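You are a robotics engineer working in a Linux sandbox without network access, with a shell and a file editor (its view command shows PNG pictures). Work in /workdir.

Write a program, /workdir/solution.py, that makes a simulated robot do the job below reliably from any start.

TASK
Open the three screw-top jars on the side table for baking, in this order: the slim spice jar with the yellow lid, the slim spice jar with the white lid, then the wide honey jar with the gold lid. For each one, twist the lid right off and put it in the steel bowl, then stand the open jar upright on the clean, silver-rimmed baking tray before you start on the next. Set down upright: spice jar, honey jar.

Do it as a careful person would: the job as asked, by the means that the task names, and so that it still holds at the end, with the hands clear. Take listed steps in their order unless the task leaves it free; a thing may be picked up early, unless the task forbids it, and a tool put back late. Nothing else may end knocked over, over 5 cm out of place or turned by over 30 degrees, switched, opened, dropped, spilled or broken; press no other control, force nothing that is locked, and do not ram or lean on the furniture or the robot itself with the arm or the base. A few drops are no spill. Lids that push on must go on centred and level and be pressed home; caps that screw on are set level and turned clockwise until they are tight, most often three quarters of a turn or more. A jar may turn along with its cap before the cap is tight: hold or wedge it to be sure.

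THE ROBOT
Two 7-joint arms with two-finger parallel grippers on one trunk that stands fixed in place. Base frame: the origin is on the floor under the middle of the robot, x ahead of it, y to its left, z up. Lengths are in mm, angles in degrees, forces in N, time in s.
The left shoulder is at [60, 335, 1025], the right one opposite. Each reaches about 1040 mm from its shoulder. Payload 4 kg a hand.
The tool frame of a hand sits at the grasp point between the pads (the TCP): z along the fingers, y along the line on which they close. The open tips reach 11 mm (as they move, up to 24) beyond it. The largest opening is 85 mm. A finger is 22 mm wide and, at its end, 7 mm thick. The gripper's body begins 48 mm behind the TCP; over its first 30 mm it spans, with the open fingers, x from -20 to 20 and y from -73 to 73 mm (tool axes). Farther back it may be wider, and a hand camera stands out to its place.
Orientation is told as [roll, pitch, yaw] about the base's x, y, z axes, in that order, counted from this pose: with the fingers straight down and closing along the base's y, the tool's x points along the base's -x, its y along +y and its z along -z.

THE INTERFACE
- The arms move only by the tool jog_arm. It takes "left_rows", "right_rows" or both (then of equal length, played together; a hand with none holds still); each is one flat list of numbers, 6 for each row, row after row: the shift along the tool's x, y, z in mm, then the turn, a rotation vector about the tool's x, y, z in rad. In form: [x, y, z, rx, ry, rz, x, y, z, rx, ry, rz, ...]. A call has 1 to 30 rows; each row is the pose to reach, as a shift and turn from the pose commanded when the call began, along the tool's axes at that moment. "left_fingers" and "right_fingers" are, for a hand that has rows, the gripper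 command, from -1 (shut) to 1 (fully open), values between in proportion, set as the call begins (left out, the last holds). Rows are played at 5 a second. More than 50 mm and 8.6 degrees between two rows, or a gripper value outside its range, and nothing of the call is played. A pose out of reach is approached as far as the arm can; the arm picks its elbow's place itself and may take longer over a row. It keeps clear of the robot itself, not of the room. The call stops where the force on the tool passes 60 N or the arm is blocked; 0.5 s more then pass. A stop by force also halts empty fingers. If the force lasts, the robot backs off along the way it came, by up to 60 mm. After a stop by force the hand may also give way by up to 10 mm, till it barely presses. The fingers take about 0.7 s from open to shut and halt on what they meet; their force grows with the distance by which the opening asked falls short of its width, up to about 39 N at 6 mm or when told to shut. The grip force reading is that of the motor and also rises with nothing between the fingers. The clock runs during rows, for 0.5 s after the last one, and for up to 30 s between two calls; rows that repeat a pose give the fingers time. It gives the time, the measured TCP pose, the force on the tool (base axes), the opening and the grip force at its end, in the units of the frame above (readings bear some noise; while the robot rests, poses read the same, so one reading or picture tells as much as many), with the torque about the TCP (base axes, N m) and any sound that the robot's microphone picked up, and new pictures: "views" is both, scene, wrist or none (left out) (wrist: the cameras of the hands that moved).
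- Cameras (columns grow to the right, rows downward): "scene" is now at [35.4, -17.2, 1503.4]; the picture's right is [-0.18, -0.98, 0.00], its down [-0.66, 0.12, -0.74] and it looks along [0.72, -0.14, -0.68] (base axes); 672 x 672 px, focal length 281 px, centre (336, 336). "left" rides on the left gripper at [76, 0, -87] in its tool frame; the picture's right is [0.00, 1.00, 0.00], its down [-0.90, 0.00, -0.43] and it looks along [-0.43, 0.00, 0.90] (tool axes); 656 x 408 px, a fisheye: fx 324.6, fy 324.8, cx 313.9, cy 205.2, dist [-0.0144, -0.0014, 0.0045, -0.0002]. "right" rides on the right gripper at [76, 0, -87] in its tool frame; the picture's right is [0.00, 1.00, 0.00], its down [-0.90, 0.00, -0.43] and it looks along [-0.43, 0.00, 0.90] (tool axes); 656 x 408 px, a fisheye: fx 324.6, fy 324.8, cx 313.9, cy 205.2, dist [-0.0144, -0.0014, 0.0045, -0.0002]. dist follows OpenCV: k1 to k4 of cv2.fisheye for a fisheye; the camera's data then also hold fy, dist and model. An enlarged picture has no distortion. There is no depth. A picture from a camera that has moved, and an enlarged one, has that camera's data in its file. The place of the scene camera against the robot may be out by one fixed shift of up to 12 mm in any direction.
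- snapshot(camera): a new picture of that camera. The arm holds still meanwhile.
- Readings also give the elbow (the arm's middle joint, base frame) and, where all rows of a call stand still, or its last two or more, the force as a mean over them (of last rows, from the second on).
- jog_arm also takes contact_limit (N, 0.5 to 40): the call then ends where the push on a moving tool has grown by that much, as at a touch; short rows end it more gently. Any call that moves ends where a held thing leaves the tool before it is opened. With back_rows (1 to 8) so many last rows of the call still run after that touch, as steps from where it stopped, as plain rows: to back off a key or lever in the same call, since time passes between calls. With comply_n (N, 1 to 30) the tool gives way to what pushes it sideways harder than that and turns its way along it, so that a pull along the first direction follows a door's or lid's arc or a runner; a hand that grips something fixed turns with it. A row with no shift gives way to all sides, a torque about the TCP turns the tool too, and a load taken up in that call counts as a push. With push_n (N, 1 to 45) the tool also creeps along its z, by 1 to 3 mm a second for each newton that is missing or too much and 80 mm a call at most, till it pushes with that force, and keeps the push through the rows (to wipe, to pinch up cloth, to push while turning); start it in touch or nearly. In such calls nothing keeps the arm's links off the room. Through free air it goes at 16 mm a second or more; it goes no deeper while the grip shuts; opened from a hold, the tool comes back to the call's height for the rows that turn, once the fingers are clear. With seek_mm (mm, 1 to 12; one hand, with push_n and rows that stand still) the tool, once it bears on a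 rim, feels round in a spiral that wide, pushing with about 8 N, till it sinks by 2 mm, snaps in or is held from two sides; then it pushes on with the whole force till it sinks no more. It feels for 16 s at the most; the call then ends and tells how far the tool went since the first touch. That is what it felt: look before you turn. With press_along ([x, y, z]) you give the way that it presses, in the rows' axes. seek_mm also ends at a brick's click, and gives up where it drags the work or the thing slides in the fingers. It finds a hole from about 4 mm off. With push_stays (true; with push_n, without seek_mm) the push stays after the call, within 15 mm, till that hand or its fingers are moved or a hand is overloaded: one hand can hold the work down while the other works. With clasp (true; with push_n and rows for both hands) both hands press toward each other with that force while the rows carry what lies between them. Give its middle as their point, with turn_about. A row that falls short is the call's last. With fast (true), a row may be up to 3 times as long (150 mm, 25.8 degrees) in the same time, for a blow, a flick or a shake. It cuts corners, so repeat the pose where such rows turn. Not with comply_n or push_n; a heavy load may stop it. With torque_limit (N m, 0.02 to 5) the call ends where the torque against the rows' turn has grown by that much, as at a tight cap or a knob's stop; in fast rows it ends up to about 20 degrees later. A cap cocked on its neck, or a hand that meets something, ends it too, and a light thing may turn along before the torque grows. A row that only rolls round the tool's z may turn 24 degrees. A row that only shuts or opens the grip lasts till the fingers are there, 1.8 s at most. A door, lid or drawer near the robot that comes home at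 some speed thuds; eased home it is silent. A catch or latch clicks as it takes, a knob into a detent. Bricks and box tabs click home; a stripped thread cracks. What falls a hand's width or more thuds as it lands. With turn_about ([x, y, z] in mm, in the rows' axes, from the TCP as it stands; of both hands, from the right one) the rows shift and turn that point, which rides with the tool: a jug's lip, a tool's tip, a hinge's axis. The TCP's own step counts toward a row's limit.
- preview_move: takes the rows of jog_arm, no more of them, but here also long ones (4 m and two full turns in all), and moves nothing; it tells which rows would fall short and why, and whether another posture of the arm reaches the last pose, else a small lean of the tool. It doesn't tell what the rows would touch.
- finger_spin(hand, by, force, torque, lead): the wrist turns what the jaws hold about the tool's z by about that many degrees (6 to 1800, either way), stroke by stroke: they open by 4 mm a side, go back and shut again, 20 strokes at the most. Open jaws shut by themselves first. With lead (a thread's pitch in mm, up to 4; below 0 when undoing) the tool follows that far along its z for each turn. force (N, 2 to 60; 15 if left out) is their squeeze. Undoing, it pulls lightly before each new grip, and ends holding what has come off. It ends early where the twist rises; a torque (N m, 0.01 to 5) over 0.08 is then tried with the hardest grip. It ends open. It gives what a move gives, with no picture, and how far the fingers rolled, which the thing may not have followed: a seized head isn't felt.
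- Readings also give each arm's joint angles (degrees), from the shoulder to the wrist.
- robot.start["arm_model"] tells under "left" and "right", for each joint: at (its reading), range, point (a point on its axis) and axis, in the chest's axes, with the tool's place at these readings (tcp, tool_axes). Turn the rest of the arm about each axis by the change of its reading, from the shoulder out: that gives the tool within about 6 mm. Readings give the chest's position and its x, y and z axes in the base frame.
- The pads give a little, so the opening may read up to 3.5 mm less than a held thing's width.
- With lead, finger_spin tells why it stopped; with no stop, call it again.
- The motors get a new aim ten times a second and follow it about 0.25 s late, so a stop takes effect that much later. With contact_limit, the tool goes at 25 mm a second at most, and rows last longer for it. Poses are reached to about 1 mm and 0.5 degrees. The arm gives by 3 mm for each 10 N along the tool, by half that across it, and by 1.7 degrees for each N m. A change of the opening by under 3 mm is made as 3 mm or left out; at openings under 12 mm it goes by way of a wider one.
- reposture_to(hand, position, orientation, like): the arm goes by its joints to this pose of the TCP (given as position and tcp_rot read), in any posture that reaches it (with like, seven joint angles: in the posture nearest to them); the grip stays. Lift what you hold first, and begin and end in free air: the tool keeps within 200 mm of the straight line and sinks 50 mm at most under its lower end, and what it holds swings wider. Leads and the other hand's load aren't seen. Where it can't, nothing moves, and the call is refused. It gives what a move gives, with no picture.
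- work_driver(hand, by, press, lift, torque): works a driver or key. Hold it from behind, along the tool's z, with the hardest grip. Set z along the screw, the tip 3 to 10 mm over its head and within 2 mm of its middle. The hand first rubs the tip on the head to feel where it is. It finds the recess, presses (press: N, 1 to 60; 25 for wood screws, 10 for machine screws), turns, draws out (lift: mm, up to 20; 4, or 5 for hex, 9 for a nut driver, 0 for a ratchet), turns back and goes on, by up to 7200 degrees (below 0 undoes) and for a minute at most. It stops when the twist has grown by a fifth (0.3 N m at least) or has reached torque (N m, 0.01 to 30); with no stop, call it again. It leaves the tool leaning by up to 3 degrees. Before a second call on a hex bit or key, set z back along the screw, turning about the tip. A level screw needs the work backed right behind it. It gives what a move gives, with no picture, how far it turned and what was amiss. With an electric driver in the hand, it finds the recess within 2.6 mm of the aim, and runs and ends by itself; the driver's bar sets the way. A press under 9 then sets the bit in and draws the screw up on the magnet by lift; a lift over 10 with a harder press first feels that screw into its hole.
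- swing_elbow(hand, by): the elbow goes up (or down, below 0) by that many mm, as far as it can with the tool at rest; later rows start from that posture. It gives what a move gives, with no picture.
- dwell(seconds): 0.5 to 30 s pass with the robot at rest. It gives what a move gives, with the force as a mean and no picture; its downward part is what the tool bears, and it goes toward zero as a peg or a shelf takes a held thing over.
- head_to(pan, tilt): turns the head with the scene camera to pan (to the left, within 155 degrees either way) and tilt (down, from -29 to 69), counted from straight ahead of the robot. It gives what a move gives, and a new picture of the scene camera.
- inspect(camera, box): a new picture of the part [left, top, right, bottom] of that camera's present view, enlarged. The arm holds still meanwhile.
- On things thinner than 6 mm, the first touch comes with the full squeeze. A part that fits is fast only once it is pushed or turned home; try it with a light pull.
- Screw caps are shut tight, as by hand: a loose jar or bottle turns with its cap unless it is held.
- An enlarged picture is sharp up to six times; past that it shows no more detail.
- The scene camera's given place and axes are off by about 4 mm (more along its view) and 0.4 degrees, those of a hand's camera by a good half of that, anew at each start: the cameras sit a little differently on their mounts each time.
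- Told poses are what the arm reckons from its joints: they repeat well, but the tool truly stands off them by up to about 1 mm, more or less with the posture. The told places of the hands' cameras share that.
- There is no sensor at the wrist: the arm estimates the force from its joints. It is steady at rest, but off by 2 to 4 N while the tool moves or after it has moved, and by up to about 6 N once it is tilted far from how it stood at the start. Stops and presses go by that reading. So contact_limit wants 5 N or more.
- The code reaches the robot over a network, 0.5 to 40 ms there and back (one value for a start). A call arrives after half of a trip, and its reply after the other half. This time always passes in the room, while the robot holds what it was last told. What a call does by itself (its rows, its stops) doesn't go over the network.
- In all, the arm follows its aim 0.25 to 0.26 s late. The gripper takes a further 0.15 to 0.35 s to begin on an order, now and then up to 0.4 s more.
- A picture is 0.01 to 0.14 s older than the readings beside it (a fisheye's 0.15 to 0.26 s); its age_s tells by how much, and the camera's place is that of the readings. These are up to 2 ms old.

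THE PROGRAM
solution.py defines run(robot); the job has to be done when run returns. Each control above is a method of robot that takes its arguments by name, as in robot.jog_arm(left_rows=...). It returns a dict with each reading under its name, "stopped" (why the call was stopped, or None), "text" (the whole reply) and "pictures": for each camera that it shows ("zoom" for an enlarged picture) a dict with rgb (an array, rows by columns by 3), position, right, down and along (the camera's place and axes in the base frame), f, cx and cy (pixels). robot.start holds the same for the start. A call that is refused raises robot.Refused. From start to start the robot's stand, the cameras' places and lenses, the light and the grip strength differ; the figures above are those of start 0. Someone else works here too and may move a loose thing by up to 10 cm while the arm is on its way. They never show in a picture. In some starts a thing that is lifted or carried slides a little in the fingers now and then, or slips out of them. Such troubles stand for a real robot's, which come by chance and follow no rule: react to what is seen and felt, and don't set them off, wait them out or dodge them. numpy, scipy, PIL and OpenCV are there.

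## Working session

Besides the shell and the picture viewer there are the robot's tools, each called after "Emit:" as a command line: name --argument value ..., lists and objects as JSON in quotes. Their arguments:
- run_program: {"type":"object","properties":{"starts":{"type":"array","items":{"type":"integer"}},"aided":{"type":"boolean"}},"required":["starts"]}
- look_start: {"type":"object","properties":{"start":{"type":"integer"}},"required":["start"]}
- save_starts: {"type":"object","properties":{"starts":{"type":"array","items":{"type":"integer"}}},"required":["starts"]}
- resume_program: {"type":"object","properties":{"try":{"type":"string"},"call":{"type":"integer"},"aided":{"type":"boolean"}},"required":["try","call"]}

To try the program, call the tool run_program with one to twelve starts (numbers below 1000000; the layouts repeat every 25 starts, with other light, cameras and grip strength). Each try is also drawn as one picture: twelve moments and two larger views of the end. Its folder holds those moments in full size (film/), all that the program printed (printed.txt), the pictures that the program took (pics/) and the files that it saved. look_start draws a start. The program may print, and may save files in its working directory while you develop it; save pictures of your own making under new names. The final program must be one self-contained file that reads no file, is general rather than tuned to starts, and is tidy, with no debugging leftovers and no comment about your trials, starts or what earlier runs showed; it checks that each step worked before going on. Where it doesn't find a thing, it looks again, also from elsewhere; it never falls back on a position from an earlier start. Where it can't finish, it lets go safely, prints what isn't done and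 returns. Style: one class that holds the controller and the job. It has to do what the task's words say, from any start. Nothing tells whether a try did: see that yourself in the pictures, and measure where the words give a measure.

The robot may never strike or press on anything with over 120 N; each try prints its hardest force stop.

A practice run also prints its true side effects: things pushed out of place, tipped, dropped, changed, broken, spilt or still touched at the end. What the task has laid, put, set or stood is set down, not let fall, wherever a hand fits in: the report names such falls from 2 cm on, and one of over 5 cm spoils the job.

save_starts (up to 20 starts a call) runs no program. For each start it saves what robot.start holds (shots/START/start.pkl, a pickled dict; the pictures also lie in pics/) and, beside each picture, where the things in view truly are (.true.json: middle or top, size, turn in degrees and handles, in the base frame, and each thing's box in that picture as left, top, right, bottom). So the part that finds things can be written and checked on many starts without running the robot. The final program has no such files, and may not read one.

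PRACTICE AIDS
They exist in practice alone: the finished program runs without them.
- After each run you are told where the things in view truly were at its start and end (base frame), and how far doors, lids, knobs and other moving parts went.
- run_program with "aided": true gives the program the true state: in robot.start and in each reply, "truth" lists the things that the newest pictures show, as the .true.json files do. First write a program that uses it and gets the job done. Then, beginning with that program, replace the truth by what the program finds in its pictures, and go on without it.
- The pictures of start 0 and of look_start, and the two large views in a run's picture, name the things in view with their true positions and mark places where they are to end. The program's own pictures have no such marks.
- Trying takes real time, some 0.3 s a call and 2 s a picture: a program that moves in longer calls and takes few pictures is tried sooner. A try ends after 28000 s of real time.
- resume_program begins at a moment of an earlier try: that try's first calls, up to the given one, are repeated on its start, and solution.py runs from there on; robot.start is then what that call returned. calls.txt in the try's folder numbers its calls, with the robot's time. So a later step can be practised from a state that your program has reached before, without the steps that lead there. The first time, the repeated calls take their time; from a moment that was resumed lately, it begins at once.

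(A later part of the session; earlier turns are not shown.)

View /tmp/m.png

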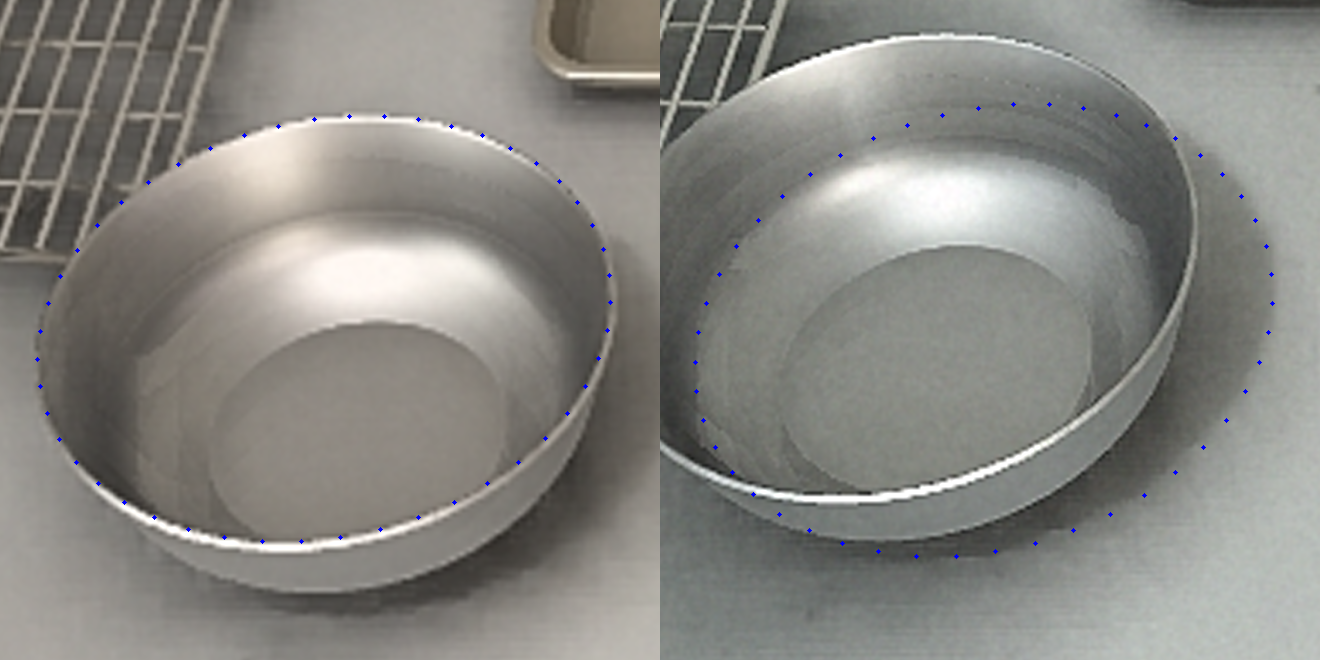

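```bash
cd /workdir; ls; ls dev; ls runs; wc dev/main.py dev/trace.py; sed -n 1,330p dev/main.py
```

```text
dev
pics
runs
shots
solution.py
start0
base.py
cal.py
data.py
e1.py
e2.py
e3.py
kin.py
main.py
mont.py
off_right.npy
ov.py
ov2.py
slides.py
stats.py
t1.py
t2.py
t3.py
t4.py
t5.py
t5s.py
trace.py
vis.py
002_start0
003_start0
004_start0
005_start0
006_start0
007_start1
007_start2
007_start3
007_start4
007_start5
007_start6
008_start10
008_start11
008_start12
008_start13
008_start14
008_start15
008_start16
008_start17
008_start18
008_start7
008_start8
008_start9
009_start1
  907  5538 46723 dev/main.py
   41   285  2384 dev/trace.py
  948  5823 49107 total
"""Opens three screw-top jars, puts their lids in the steel bowl and stands the jars on the clean tray.

The right hand holds each jar from the side while the left twists its lid off from above. Things are found by
laying their known shapes and colours over the camera pictures; heights are confirmed by touch.
"""
from collections import namedtuple
from itertools import product

import cv2
import numpy as np
from scipy.spatial.transform import Rotation

# Sizes are in mm, heights counted from what a thing stands on. Colours are ranges of log(red / green),
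# log(green / blue) and log(green), counted from the picture's own grey.
Jar = namedtuple("Jar", "name radius height fill lid_radius lid_top lid_rings lid_colour fill_colour bowl_place tray_place")
JARS = (
    Jar("spice jar with the yellow lid", 21.5, 100, 75, 19.5, 103, (),
        lid_colour=((0.09, 0.26), (0.8, 1.6), (-0.4, 0.5)), fill_colour=((0.22, 0.45), (0.12, 0.38), (-0.9, -0.35)),
        bowl_place=(-21.5, -12, 180), tray_place=(-25, 100)),
    Jar("spice jar with the white lid", 21.5, 100, 75, 19.5, 103, (),
        lid_colour=((-0.02, 0.06), (0.04, 0.13), (0.1, 0.6)), fill_colour=((0.25, 0.42), (0.5, 1.1), (-0.65, -0.1)),
        bowl_place=(21.5, -12, 180), tray_place=(-25, 5)),
    Jar("honey jar", 35.0, 96, 63, 30.0, 99, (17, 24, 28),
        lid_colour=((0.12, 0.23), (0.5, 0.76), (-1.2, 0.2)), fill_colour=((0.2, 0.75), (0.0, 0.15), (-1.5, -0.55)),
        bowl_place=(0, 32, 90), tray_place=(-25, -95)),
)
LID_UNDERSIDE = 85
BOWL_RADIUS, BOWL_HEIGHT, BOWL_FLOOR = 83.3, 61, 7
TRAY_HALF, TRAY_RIM, TRAY_FLOOR = np.array([132.0, 191.0]), 18, 4
TRAY_COLOUR = ((0.0, 0.07), (0.02, 0.12), (-0.4, 0.05))

SHOULDER = {"left": np.array([60.0, 335.0, 1025.0]), "right": np.array([60.0, -335.0, 1025.0])}
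WRIST_BEHIND_TCP, WRIST_RANGE = 309, (255, 722)
TWIST_RANGE = 680        # level distance from the left shoulder within which that hand works well from above
GRIP_HEIGHT, GRIP_TILT, GRIP_YAW = 46, 12, 12
APPROACH = ((20, 200), (110, 160), (90, 50), (65, GRIP_HEIGHT), (0, GRIP_HEIGHT))  # (before the jar, height)
LID_TRAVEL_HEIGHT = 175
TOUCH = 6                # N
MAX_SLIDE = 10           # a jar that has sunk further in the fingers is put down and taken anew
ATTEMPTS = 5

UP = np.array([0.0, 0.0, 1.0])
FINGERS_DOWN = np.diag([-1.0, 1.0, -1.0])


# ---------------------------------------------------------------------------------------------------- geometry

def heading(yaw):
    """Level unit vectors at the given angles."""
    yaw = np.radians(yaw)
    return np.stack([np.cos(yaw), np.sin(yaw), 0 * yaw], axis=-1)


def distance(a, b):
    """Level distance between points."""
    return np.linalg.norm(np.asarray(a)[..., :2] - np.asarray(b)[..., :2], axis=-1)


def turned(points, yaw):
    """Points (n, 3) turned about the vertical by each of the angles (...): (..., n, 3)."""
    yaw = np.asarray(yaw, float)[..., None]
    return points[:, :1] * heading(yaw) + points[:, 1:2] * heading(yaw + 90) + points[:, 2:] * UP


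def grid(centre, half, step):
    """All points of a regular grid that reaches `half` to either side of `centre`."""
    axes = [c + s * np.arange(-(h // s), h // s + 1) for c, h, s in np.broadcast(centre, half, step)]
    return np.stack(np.meshgrid(*axes, indexing="ij"), axis=-1).reshape(-1, len(axes))


def tool_axes(roll_pitch_yaw):
    return Rotation.from_euler("xyz", roll_pitch_yaw, degrees=True).as_matrix() @ FINGERS_DOWN


def hand_angles(hand, yaw):
    """Working orientations: the left points down, the right points along `yaw`; at 0 the camera is ahead or on top."""
    return [0, 0, 180 + yaw] if hand == "left" else [0, 90 - GRIP_TILT, 180 + yaw]


def tip_length(opening):
    """How far the fingertips reach beyond the TCP; they swing forward as they close."""
    return np.sqrt(57.15 ** 2 - (opening / 2 - 4.9) ** 2) - 32


def hand_spheres(opening):
    """Spheres (x, y, z, radius) in the tool frame that cover a gripper, its camera and its wrist."""
    fingers = [(0, side * (opening / 2 + out), z, radius) for side in (-1, 1)
               for out, z, radius in ((2, 12, 10), (5, -8, 12), (15, -35, 16))]
    body = [(0, 0, -z, radius) for z, radius in ((85, 38), (125, 42), (170, 46), (220, 46), (270, 50), (320, 55))]
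    return np.array(fingers + body + [(76, 0, -105, 28)], float)


# ------------------------------------------------------------------------------------------------------ vision

def develop(picture):
    """Adds a white-balanced colour map and a map of edge directions (as doubled angles) to a picture."""
    logs = np.log(cv2.GaussianBlur(picture["rgb"].astype(np.float32), (0, 0), 0.8) + 12)
    colour = np.dstack([logs[..., 0] - logs[..., 1], logs[..., 1] - logs[..., 2], logs[..., 1]])
    grey = np.median(colour[logs[..., 1] >= np.percentile(logs[..., 1], 90) - 0.9], axis=0)
    dx, dy = cv2.Scharr(logs, -1, 1, 0) / 32, cv2.Scharr(logs, -1, 0, 1) / 32
    xx, yy, xy = (dx * dx).sum(2), (dy * dy).sum(2), (dx * dy).sum(2)
    edges = np.dstack([yy - xx, -2 * xy]) / (xx + yy + 0.001 + 4 * np.median(xx + yy))[..., None]
    return dict(picture, position=np.array(picture["position"], float), colour=colour - grey, edges=edges)


def project(view, points):
    """Array coordinates (column, row) of base-frame points in a picture."""
    local = (points - view["position"]) @ np.column_stack([view["right"], view["down"], view["along"]])
    x, y, z = np.moveaxis(local, -1, 0)
    if view.get("model") == "fisheye":
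        off_axis = np.hypot(x, y) + 1e-9
        angle = np.arctan2(off_axis, z)
        scale = angle * np.polyval([*view["dist"][::-1], 1], angle ** 2) / off_axis
    else:
        scale = 1 / np.maximum(z, 1)
    return np.stack([view["cx"] - 0.5 + view["f"] * x * scale,
                     view["cy"] - 0.5 + view.get("fy", view["f"]) * y * scale], axis=-1)


def sample(image, pixels):
    """Interpolated values of an image, zero outside it."""
    flat = pixels.reshape(-1, 2).astype(np.float32)
    padded = np.pad(flat, ((0, -len(flat) % 1024), (0, 0))).reshape(-1, 1024, 2)
    values = cv2.remap(image, padded, None, cv2.INTER_LINEAR)
    return values.reshape(-1, *image.shape[2:])[:len(flat)].reshape(*pixels.shape[:-1], *image.shape[2:])


def pixels_per_mm(view, point):
    return view["f"] / np.linalg.norm(point - view["position"])


def sight(view, place):
    """Bearing of the camera from a place."""
    towards = view["position"] - place
    return np.degrees(np.arctan2(towards[..., 1], towards[..., 0]))


def colour_match(view, ranges):
    """Map that is 1 where the picture's colour lies in the ranges and fades to 0 outside them."""
    low, high = np.transpose(ranges)
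    miss = (np.maximum(low - view["colour"], 0) + np.maximum(view["colour"] - high, 0)) / (0.04, 0.07, 0.12)
    return np.exp(-(miss ** 2).sum(2)).astype(np.float32)


def share(view, match, places, points):
    """Mean of a colour match over the points, for each of the places."""
    return sample(match, project(view, places[:, None] + points)).mean(1)


def edge_matcher(view, near, tolerance):
    """Function that tells, from -1 to 1, how well edges run along outlines given as points and tangents."""
    edges = cv2.GaussianBlur(view["edges"], (0, 0), max(0.8, tolerance * pixels_per_mm(view, near)))

    def match(points, tangents):
        pixels = project(view, points)
        u, v = np.moveaxis(project(view, points + tangents) - pixels, -1, 0)
        wanted = np.stack([u * u - v * v, 2 * u * v], axis=-1) / (u * u + v * v + 1e-12)[..., None]
        return (sample(edges, pixels) * wanted).sum(-1).mean(-1)

    return match


def best_of(score, candidates):
    """The candidate with the highest value of a vectorised score."""
    batches = np.array_split(candidates, len(candidates) // 5000 + 1)
    return candidates[np.concatenate([score(batch) for batch in batches]).argmax()]


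def climb(score, start, step, halvings):
    """Local maximum of a vectorised score, by ever finer grids: (place, score). A step of 0 fixes that value."""
    best, step = np.array(start, float), np.array(step, float)
    stencil = np.array(list(product(*[(0, -1, 1, -2, 2, -3, 3) if s else (0,) for s in step])))
    for _ in range(halvings):
        for _ in range(4):
            scores = score(best + stencil * step)
            move = stencil[scores.argmax()]
            best = best + move * step
            if np.abs(move).max() < 3:
                break
        step = step / 2
    return best, scores.max()


def arc(radius, z, middle=0, span=360, count=48):
    """Points and tangents of a level arc round the z axis."""
    angles = middle + span * ((np.arange(count) + 0.5) / count - 0.5)
    return radius * heading(angles) + z * UP, heading(angles + 90)


def flanks(view, foot, radius, low, high, count):
    """Points and tangents of the two sides of an upright cylinder, as the camera sees them."""
    angle = np.degrees(np.arccos(radius / max(distance(view["position"], foot), radius)))
    sides = radius * heading(sight(view, foot) + np.array([-angle, angle]))
    points = (sides[:, None] + np.linspace(low, high, count)[:, None] * UP).reshape(-1, 3)
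    return points, np.broadcast_to(UP, points.shape)


def lid_outline(view, jar, foot):
    facing = sight(view, foot)
    return [arc(0.955 * jar.lid_radius, jar.lid_top, facing + 180, 170, 24),
            arc(jar.lid_radius, LID_UNDERSIDE, facing, 150, 20),
            flanks(view, foot, 0.985 * jar.lid_radius, LID_UNDERSIDE + 3, jar.lid_top - 3, 6)]


def jar_outline(view, jar, foot, closed):
    body = [flanks(view, foot, jar.radius - 0.4, 10, jar.fill, 10),
            arc(jar.radius - 0.5, 1.5, sight(view, foot), 120, 10)]
    return body + (lid_outline(view, jar, foot) if closed else [arc(jar.lid_radius - 3, jar.height, count=30)])


def fit_outline(view, parts, start, in_depth):
    """Shifts an outline, given as parts of (points, tangents), onto the picture's edges: (place, score).

    With `in_depth` the outline's size in the picture tells its distance; otherwise it keeps its height.
    """
    points, tangents = (np.concatenate(column) for column in zip(*parts))
    axes, step = np.eye(3), np.array([1.5, 1.5, 0.0])
    if in_depth:
        ray = start + points.mean(0) - view["position"]
        along, across = ray / np.linalg.norm(ray), heading(sight(view, start) + 90)
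        axes, step[2] = np.array([across, np.cross(along, across), along]), 0.03 * np.linalg.norm(ray)
    shift = np.zeros(3)
    for tolerance, scale, halvings in ((0.8, 1, 2), (0, 0.25, 3)):
        match = edge_matcher(view, start, tolerance)
        shift, score = climb(lambda at: match((start + at @ axes)[:, None] + points, tangents),
                             shift, scale * step, halvings)
    return start + shift @ axes, score


def lid_likeness(view, jar, feet):
    """How much the picture's colours look like this jar's lid, for a jar standing at each of the feet."""
    match, facing = colour_match(view, jar.lid_colour), sight(view, feet)[:, None]
    top = share(view, match, feet, arc(0.75 * jar.lid_radius, jar.lid_top, count=8)[0])
    wall = share(view, match, feet, jar.lid_radius * heading(facing + (-50, 0, 50)) + (LID_UNDERSIDE + 6) * UP)
    beside = share(view, match, feet, (jar.lid_radius + 6) * heading(facing + (-90, 90)) + jar.lid_top * UP)
    return np.maximum(0.7 * top + 0.3 * wall - 0.4 * beside, 0)


def fill_likeness(view, jar, feet):
    """How much the picture's colours look like this jar's contents, for a jar standing at each of the feet."""
    match, facing = colour_match(view, jar.fill_colour), sight(view, feet)[:, None]
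    front = (jar.radius - 2) * heading(facing + np.linspace(-60, 60, 5))
    band = np.mean([share(view, match, feet, front + (jar.fill - drop) * UP) for drop in (2, 7, 12)], axis=0)
    beside = share(view, match, feet, (jar.radius + 8) * heading(facing + (-90, 90)) + (jar.fill - 7) * UP)
    return np.maximum(band - 0.5 * beside, 0)


def fit_where_alike(view, feet, likeness, outline, least_fit, in_depth=False):
    """Fits an outline at the few of the feet where the colours match best, and gives the best fit or None."""
    alike = likeness(feet)
    best, best_score, least_alike = None, 0, max(0.35, 0.7 * alike.max())
    for _ in range(4):
        if alike.max() < least_alike:
            break
        foot = feet[alike.argmax()]
        alike[distance(feet, foot) < 13] = 0
        place, fit = fit_outline(view, outline(foot), foot, in_depth)
        alike_there = likeness(place[None])[0]
        if fit > least_fit and alike_there > 0.25 and fit * np.sqrt(alike_there) > best_score:
            best, best_score = place, fit * np.sqrt(alike_there)
    return best


def find_jar(view, jar, closed, around, half, in_depth=False):
    """Foot of an upright jar within `half` of a point on its support, or None."""
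    def likeness(feet):
        fill = fill_likeness(view, jar, feet)
        return np.sqrt(fill * lid_likeness(view, jar, feet)) if closed else fill

    return fit_where_alike(view, grid(around, (half, half, 0), 4), likeness,
                           lambda foot: jar_outline(view, jar, foot, closed), 0.4 if closed else 0.3, in_depth)


def find_lid(view, jar, around, half):
    """Middle of the underside of a level lid within `half` of a point at that height, or None."""
    rings = [arc(radius, jar.lid_top, count=24) for radius in jar.lid_rings]
    foot = fit_where_alike(view, grid(around - LID_UNDERSIDE * UP, (half, half, 0), 3),
                           lambda feet: lid_likeness(view, jar, feet),
                           lambda at: lid_outline(view, jar, at) + rings, 0.3 if rings else 0.45)
    return None if foot is None else foot + LID_UNDERSIDE * UP


def find_bowl(view, around, half, half_height=0):
    """Middle of the bowl's base within `half` of a point, by its rim, or None."""
    points, tangents = arc(BOWL_RADIUS, BOWL_HEIGHT)
    match = edge_matcher(view, around, 2)
    rough = best_of(lambda at: match(at[:, None] + points, tangents), grid(around, (half, half, half_height), (5, 5, 25)))
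    place, fit = fit_outline(view, [arc(BOWL_RADIUS, BOWL_HEIGHT, count=120)], rough, in_depth=True)
    if fit < 0.45:
        return None
    if half_height:
        return place
    ray = place + BOWL_HEIGHT * UP - view["position"]
    return place + ray * (around[2] - place[2]) / ray[2]


def find_tray(view, around, half):
    """Pose (x, y, yaw) of the clean tray within `half` of a point on the table, by its edges and colour, or None."""
    square = np.array([(*p, 1) for end in (-1, 1) for t in np.linspace(-0.85, 0.85, 10) for p in ((end, t), (t, end))])
    outline = np.concatenate([square * (*TRAY_HALF, TRAY_RIM), square * (*TRAY_HALF - 10, TRAY_FLOOR)])
    tangents = np.tile(np.abs(square) < 1, (2, 1)).astype(float)

    def placed(poses, points):
        return (poses * (1, 1, 0) + around[2] * UP)[:, None] + turned(points, poses[:, 2])

    def score(tolerance):
        match = edge_matcher(view, around, tolerance)
        return lambda poses: match(placed(poses, outline), turned(tangents, poses[:, 2]))

    pose = best_of(score(6), grid((*around[:2], 0), (half, half, 88), (14, 14, 8)))
    pose, _ = climb(score(3), pose, (4, 4, 2), 2)
    pose, fit = climb(score(0), pose, (1, 1, 0.5), 2)
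    floor = placed(pose[None], grid(TRAY_FLOOR * UP, (*TRAY_HALF - 40, 0), 20))
    clean = sample(colour_match(view, TRAY_COLOUR), project(view, floor)).mean()
    return pose if fit > 0.45 and clean > 0.4 else None


def measure_slide(jar, before, foot_before, after, foot_after):
    """How far a held jar has sunk in the fingers since an earlier picture; infinite where it no longer looks alike.

    The feet are where the jar stood then, and where it would be now had it stayed put in the fingers.
    """
    def skin(view, foot, sunk):
        heights, angles = grid((68, sight(view, foot)), (32, 60), (1.5, 5)).T
        radii = np.interp(heights, (jar.fill + 3, LID_UNDERSIDE), (jar.radius, jar.lid_radius - 2))
        points = foot + radii[:, None] * heading(angles) + (heights - sunk[:, None])[..., None] * UP
        texture = sample(cv2.GaussianBlur(view["colour"], (0, 0), 3), project(view, points)) * (3, 1.5, 1)
        texture = (texture - texture.mean(1, keepdims=True)).reshape(len(sunk), -1)
        return texture / (np.linalg.norm(texture, axis=1, keepdims=True) + 1e-6)
```

```bash
cd /workdir; sed -n 330,640p dev/main.py
```

```text
    slides = np.arange(-8.0, 45.0)
    likeness = skin(after, foot_after, slides) @ skin(before, foot_before, np.zeros(1))[0]
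    return slides[likeness.argmax()] if likeness.max() > 0.55 else np.inf


# ----------------------------------------------------------------------------------------------------- the job

class JarOpener:
    """Drives the arms and cameras, keeps track of the things on the table and does the job."""

    def __init__(self, robot):
        self.robot = robot
        self.readings = dict(robot.start)
        self.aim = {hand: self.pose(hand) for hand in SHOULDER}
        self.held = dict.fromkeys(SHOULDER)  # for each hand, the jar whose body or lid it holds
        self.grip_yaw = GRIP_YAW
        self.head_view = None
        self.left_camera_error = np.zeros(3)  # in the tool frame
        self.table, self.table_felt = None, False
        self.bowl = self.tray = None
        self.jars = {}  # where each jar stands
        self.opened, self.lids_in_bowl, self.on_tray = set(), set(), set()

    def run(self):
        try:
            self.unfold_arms()
            for jar in JARS:
                self.survey()
                self.hold_for_opening(jar)
                self.twist_lid_off(jar)
                self.put_lid_in_bowl(jar)
                self.put_on_tray(jar)
            self.check_result()
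        except (RuntimeError, self.robot.Refused) as trouble:
            print(f"Stopped: {trouble}")
            self.let_go()
        steps = ((self.opened, "open the {}"), (self.lids_in_bowl, "put the lid of the {} in the bowl"),
                 (self.on_tray, "stand the {} on the tray"))
        undone = [step.format(jar.name) for jar in JARS for done, step in steps if jar not in done]
        print("Not done: " + "; ".join(undone) if undone else "All jars stand open on the tray, their lids lie in the bowl.")

    # ---- arms

    def call(self, control, **arguments):
        reply = getattr(self.robot, control)(**arguments)
        self.readings.update(reply)
        return reply

    def pose(self, hand):
        return np.array(self.readings[f"{hand}_position"], float), tool_axes(self.readings[f"{hand}_tcp_rot"])

    def row(self, start, axes, position, target_axes):
        return np.r_[axes.T @ (position - start), Rotation.from_matrix(axes.T @ target_axes).as_rotvec()]

    def move(self, hand, position, yaw=None, step=35, opening=None, touch=None, tied=False):
        """Moves a hand in a straight line, and tells whether it went all the way.

        It may end early at a push of `touch` newtons, or by trouble with what it holds; else that is an error.
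        A hand that is `tied` to the other by what both hold goes by its commanded pose, not the measured one.
        """
        for _ in range(4):
            start, axes = self.aim[hand] if tied else self.pose(hand)
            target = np.array(position, float), axes if yaw is None else tool_axes(hand_angles(hand, yaw))
            row = self.row(start, axes, *target)
            count = int(np.ceil(max(np.linalg.norm(row[:3]) / step, np.degrees(np.linalg.norm(row[3:])) / 8.2, 1)))
            parts = np.minimum(np.arange(1, min(count + 1, 30) + 1) / count, 1)
            arguments = {f"{hand}_rows": np.outer(parts, row).ravel().tolist()}
            if opening is not None:
                arguments[f"{hand}_fingers"] = min(opening / 42.5 - 1, 1)
            if touch:
                arguments["contact_limit"] = touch
            stopped = self.call("jog_arm", **arguments)["stopped"]
            self.aim[hand] = self.pose(hand) if stopped else target
            if stopped and not (touch or self.held[hand]):
                raise RuntimeError(f"the {hand} hand was held up ({stopped})")
            miss = self.row(*self.pose(hand), *target)
            if stopped or tied or (np.linalg.norm(miss[:3]) < 4 and np.linalg.norm(miss[3:]) < 0.04):
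                return not stopped
        raise RuntimeError(f"the {hand} hand can't reach {np.round(position)}")

    def shift(self, hand, by, **how):
        return self.move(hand, self.pose(hand)[0] + by, **how)

    def set_fingers(self, hand, opening):
        self.call("jog_arm", **{f"{hand}_rows": [0.0] * 6, f"{hand}_fingers": min(opening / 42.5 - 1, 1)})

    def grips(self, hand, radius):
        """Whether the fingers are shut on something of that radius."""
        return -4.5 < self.readings[f"{hand}_width"] - 2 * radius < 2

    def can_follow(self, hand, poses):
        """Whether the arm can go through these poses (x, y, z, yaw) from where it is."""
        rows = [self.row(*self.pose(hand), pose[:3], tool_axes(hand_angles(hand, pose[3]))) for pose in poses]
        return "fall short" not in self.robot.preview_move(**{f"{hand}_rows": np.ravel(rows).tolist()})["text"]

    def rest_pose(self, hand):
        """Place and yaw of a hand that is clear of the things and out of the head camera's way."""
        return ([560, 400, 1000], 0) if hand == "left" else ([680, -340, 900], 30)

    def unfold_arms(self):
        """Takes both arms to their rest poses, in postures that leave the wrists room to work."""
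        for hand, posture in (("left", [0, 35, 0, 75, 0, 70, -40]), ("right", [-20, 60, -20, 130, 0, -80, 20])):
            position, yaw = self.rest_pose(hand)
            self.call("reposture_to", hand=hand, position=position, orientation=hand_angles(hand, yaw), like=posture)
            self.aim[hand] = self.pose(hand)
            if np.linalg.norm(self.pose(hand)[0] - position) > 20:
                raise RuntimeError(f"the {hand} arm didn't get to its rest pose")

    def rest(self, hand):
        """Takes an empty hand straight up above the things, then to its rest pose."""
        position = self.pose(hand)[0]
        if position[2] < self.table + 150:
            self.move(hand, self.above(position, 160))
        if hand == "right" and position[0] < self.rest_pose(hand)[0][0] - 40:
            self.shift(hand, 90 * heading(self.grip_yaw) + 30 * UP)
        self.move(hand, *self.rest_pose(hand), step=45)

    # ---- what is where

    def above(self, place, height):
        return np.array([place[0], place[1], self.table + height], float)

    def inside_tray(self, places):
        """How far places lie inside the tray's outer edge; below 0 outside it."""
        offsets = np.asarray(places)[..., :2] - self.tray[:2]
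        axes = heading(self.tray[2] + np.array([0, 90]))[:, :2]
        return (TRAY_HALF - np.abs(offsets @ axes.T)).min(-1)

    def ground(self, place):
        """The point at a place on the table, or on the tray where that lies there."""
        return self.above(place, TRAY_FLOOR if self.inside_tray(place) > 0 else 0)

    def look(self, hand):
        view = develop(self.call("snapshot", camera=hand)["pictures"][hand])
        if hand == "left":
            view["position"] -= self.pose(hand)[1] @ self.left_camera_error
        return view

    def turn_head(self, pan):
        self.head_view = develop(self.call("head_to", pan=pan, tilt=50)["pictures"]["scene"])

    def zoom(self, point, half):
        """Enlarged head-camera picture that reaches `half` mm to either side of a point."""
        size = np.array(self.head_view["rgb"].shape[1::-1])
        reach = min(half * pixels_per_mm(self.head_view, point), size.min() / 2)
        middle = np.clip(project(self.head_view, point), reach, size - reach)
        box = [int(edge) for edge in (*middle - reach, *middle + reach)]
        return develop(self.call("inspect", camera="scene", box=box)["pictures"]["zoom"])

    def search(self, name, find, point, view=None):
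        """Finds a thing with the head camera: near a point first, then round about, then with the left camera."""
        found = find(view or self.zoom(point, 320), point)
        for aside in (0, 250, -250):
            if found is None:
                self.turn_head(aside / 12)
                around = point + (0, aside, 0)
                found = find(self.zoom(around, 400), around)
        if found is None and self.table and not self.held["left"]:
            for sideways in (60, -60):
                spot = self.above(point + (-60, sideways, 0), 300)
                spot[:2] += (SHOULDER["left"] - spot)[:2] * max(0, 1 - 620 / distance(spot, SHOULDER["left"]))
                self.move("left", spot, 0, step=45)
                found = find(self.look("left"), point)
                if found is not None:
                    break
            self.rest("left")
        if found is None:
            raise RuntimeError(f"the {name} is nowhere to be seen")
        return found

    def locate_tray(self, view=None):
        self.tray = self.search("clean tray", lambda v, at: find_tray(v, at, 140), self.above(self.tray, 0), view)

    def survey(self):
        """Finds the bowl, the tray and the jars that aren't in a hand. The bowl's size first tells the table's height."""
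        if self.table is None:
            ahead = np.array([760.0, 0.0, 700.0])
            self.turn_head(0)
            view = self.zoom(ahead, 480)
            self.bowl = self.search("bowl", lambda v, at: find_bowl(v, at, 380, 100), ahead, view)
            self.table = self.bowl[2]
            ahead[2] = self.table
            self.tray = self.search("clean tray", lambda v, at: find_tray(v, at, 300), ahead, view)
            for jar in JARS:
                self.jars[jar] = self.search(jar.name, lambda v, at: find_jar(v, jar, True, at, 400), ahead, view)
            return
        view = self.zoom(self.above(np.mean([p[:2] for p in (self.bowl, self.tray, *self.jars.values())], axis=0), 0), 480)
        self.bowl = self.search("bowl", lambda v, at: find_bowl(v, at, 150), self.above(self.bowl, 0), view)
        self.locate_tray(view)
        for jar in JARS:
            if jar != self.held["right"]:
                self.jars[jar] = self.search(jar.name, lambda v, at: find_jar(v, jar, jar not in self.opened, at, 150),
                                             self.ground(self.jars[jar]), view)

    # ---- planning

    def clearance(self, hand, poses, opening, ignore=None, load=0):
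        """Gap between the things on the table and a hand at poses (x, y, z, yaw), with a jar of radius `load` in it."""
        spheres = hand_spheres(opening)
        if load:
            spheres = np.vstack([spheres, (-25, 0, 0, load + 2), (25, 0, 0, load + 2)])
        centres = poses[..., None, :3] + turned(spheres[:, :3] @ tool_axes(hand_angles(hand, 0)).T, poses[..., 3])
        things = [(self.bowl, BOWL_RADIUS + 3, BOWL_HEIGHT)]
        things += [(place, jar.radius, jar.lid_top + 2) for jar, place in self.jars.items() if jar != ignore]
        gaps = [np.hypot(np.maximum(distance(centres, place) - radius, 0), np.maximum(centres[..., 2] - self.table - top, 0))
                for place, radius, top in things]
        return (np.min(gaps, axis=0) - spheres[:, 3]).min(-1)

    def choose_path(self, hand, paths, costs, purpose, **hand_shape):
        """Of paths through poses (x, y, z, yaw), a cheap one that the arm can follow well clear of the things."""
        between = np.linspace(paths[:, :-1], paths[:, 1:], 7, axis=2).reshape(len(paths), -1, 4)
        gaps = np.concatenate([self.clearance(hand, batch, **hand_shape).min(1)
                               for batch in np.array_split(between, len(paths) // 500 + 1)])
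        wrists = between[..., :3] - WRIST_BEHIND_TCP * turned(tool_axes(hand_angles(hand, 0)).T[2:], between[..., 3])[..., 0, :]
        stretch = np.linalg.norm(wrists - SHOULDER[hand], axis=-1)[:, 1:]
        usable = (gaps > 0) & (stretch.min(1) > WRIST_RANGE[0]) & (stretch.max(1) < WRIST_RANGE[1])
        ranking = [i for i in np.argsort(costs - 10 * np.minimum(gaps, 22)) if usable[i]]
        for i in ranking[:10] + ranking[10:400:20]:
            if self.can_follow(hand, paths[i]):
                return paths[i]
        raise RuntimeError(f"there is no free way to {purpose}")

    def approach_path(self, jar, yaw):
        foot = self.ground(self.jars[jar])
        return np.array([(*foot - before * heading(yaw) + height * UP, yaw) for before, height in APPROACH])

    def plan_grasp(self, jar, preferred):
        """Direction from which the right hand can take a jar."""
        yaws = np.arange(-18, 73, 6)
        paths = np.array([self.approach_path(jar, yaw) for yaw in yaws])
        return self.choose_path("right", paths, np.abs(yaws - preferred), f"grip the {jar.name}",
                                opening=2 * jar.radius + 24, ignore=jar)[0, 3]

    def plan_carry(self, jar, goals, costs, purpose):
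        """Poses through which the lifted jar gets to one of the goals, with a stop before the tray's rim."""
        start = np.r_[self.pose("right")[0], self.grip_yaw]
        paths, totals = [], []
        for goal, cost in sorted(zip(goals, costs), key=lambda pair: pair[1])[:120]:
            for yaw, (dx, dy) in product((-6, 12, 24, 40, 56), ((0, 0), (0, 70), (0, -70), (70, 0), (-70, 0))):
                end = np.r_[goal[:2], start[2], yaw]
                paths.append((start, (start + end) / 2 + (dx, dy, 0, 0), end))
                totals.append(cost + abs(yaw - GRIP_YAW) + np.hypot(dx, dy) / 2)
        _, via, end = self.choose_path("right", np.array(paths), np.array(totals), purpose,
                                       opening=2 * jar.radius + 20, ignore=jar, load=jar.radius)
        line = np.vstack([np.linspace(start, via, 25)[1:], np.linspace(via, end, 25)[1:]])
        depth = self.inside_tray(line)
        stops = [np.argmax(depth > -jar.radius - 20) - 1, len(line) - 1]
        if distance(via, (start + end) / 2) > 1:
            stops.append(23)
        return [line[i] for i in sorted(set(stops)) if i > 1]

    def fit_for_twisting(self, jar, places, margin):
        """Whether the left hand reaches a jar at these places, with room for its fingers round the lid."""
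        room = [distance(places, place) - other.lid_radius for other, place in self.jars.items() if other != jar]
        return (distance(places, SHOULDER["left"]) < TWIST_RANGE - margin) & (np.min(room, axis=0) > jar.lid_radius + 30 + margin)

    def route_to_work_spot(self, jar):
        """Way to a free spot among the things where the lid can be twisted; empty once the jar is at one."""
        if self.fit_for_twisting(jar, self.jars[jar], 0) and self.grip_yaw <= 42:
            return []
        front = np.median([self.bowl[0]] + [place[0] for other, place in self.jars.items() if other not in self.on_tray])
        spots = grid((front + 10, self.jars[jar][1]), (45, 400), 15)
        spots = spots[self.fit_for_twisting(jar, spots, 15) & (self.inside_tray(spots) < -jar.radius - 25)]
        if not len(spots):
            raise RuntimeError(f"there is no free spot for opening the {jar.name}")
        return self.plan_carry(jar, spots, distance(spots, self.jars[jar]), f"bring the {jar.name} in reach")

    def route_to_tray(self, jar):
        """Way to a free place on the tray as it lies now; empty once the jar is over one."""
        self.locate_tray()
        if self.inside_tray(self.jars[jar]) > jar.radius + 28:
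            return []
        offsets = grid((*jar.tray_place, 0), (150, 300, 0), 15)
        places = self.tray + turned(offsets, self.tray[2])
        inside = self.inside_tray(places) > jar.radius + 38
        return self.plan_carry(jar, places[inside], distance(offsets, jar.tray_place)[inside], f"put the {jar.name} on the tray")

    # ---- jars

    def grasp(self, jar):
        """Takes a jar's body from the side with the right hand."""
        self.grip_yaw = self.plan_grasp(jar, GRIP_YAW)
        for _ in range(ATTEMPTS):
            if self.close_in_on(jar):
                self.set_fingers("right", 0)
                if self.grips("right", jar.radius):
                    self.held["right"] = jar
                    return
            if self.pose("right")[0][2] < self.table + 100:
                self.withdraw(jar)
            self.rest("right")
            self.survey()
            self.grip_yaw = self.plan_grasp(jar, GRIP_YAW)
        raise RuntimeError(f"the {jar.name} couldn't be gripped")

    def close_in_on(self, jar):
        """Brings the open right hand round a jar, looking on the way. Tells whether the jar stayed as expected."""
        for stage, (step, search, tolerance) in enumerate(((45, 0, 0), (35, 60, 45), (35, 40, 14), (25, 0, 0), (15, 16, 9))):
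            *position, yaw = self.approach_path(jar, self.grip_yaw)[stage]
            self.move("right", position, yaw, step, opening=2 * jar.radius + 24)
            if not search:
                continue
            view = self.look("right")
            foot = find_jar(view, jar, jar not in self.opened, self.ground(self.jars[jar]), search, in_depth=True)
            if foot is None or distance(foot, self.jars[jar]) > tolerance:
                return False
            if not self.table_felt:
                self.table = foot[2]
            self.jars[jar] = foot
            if stage < 3 and not self.way_is_free(jar, view):
```

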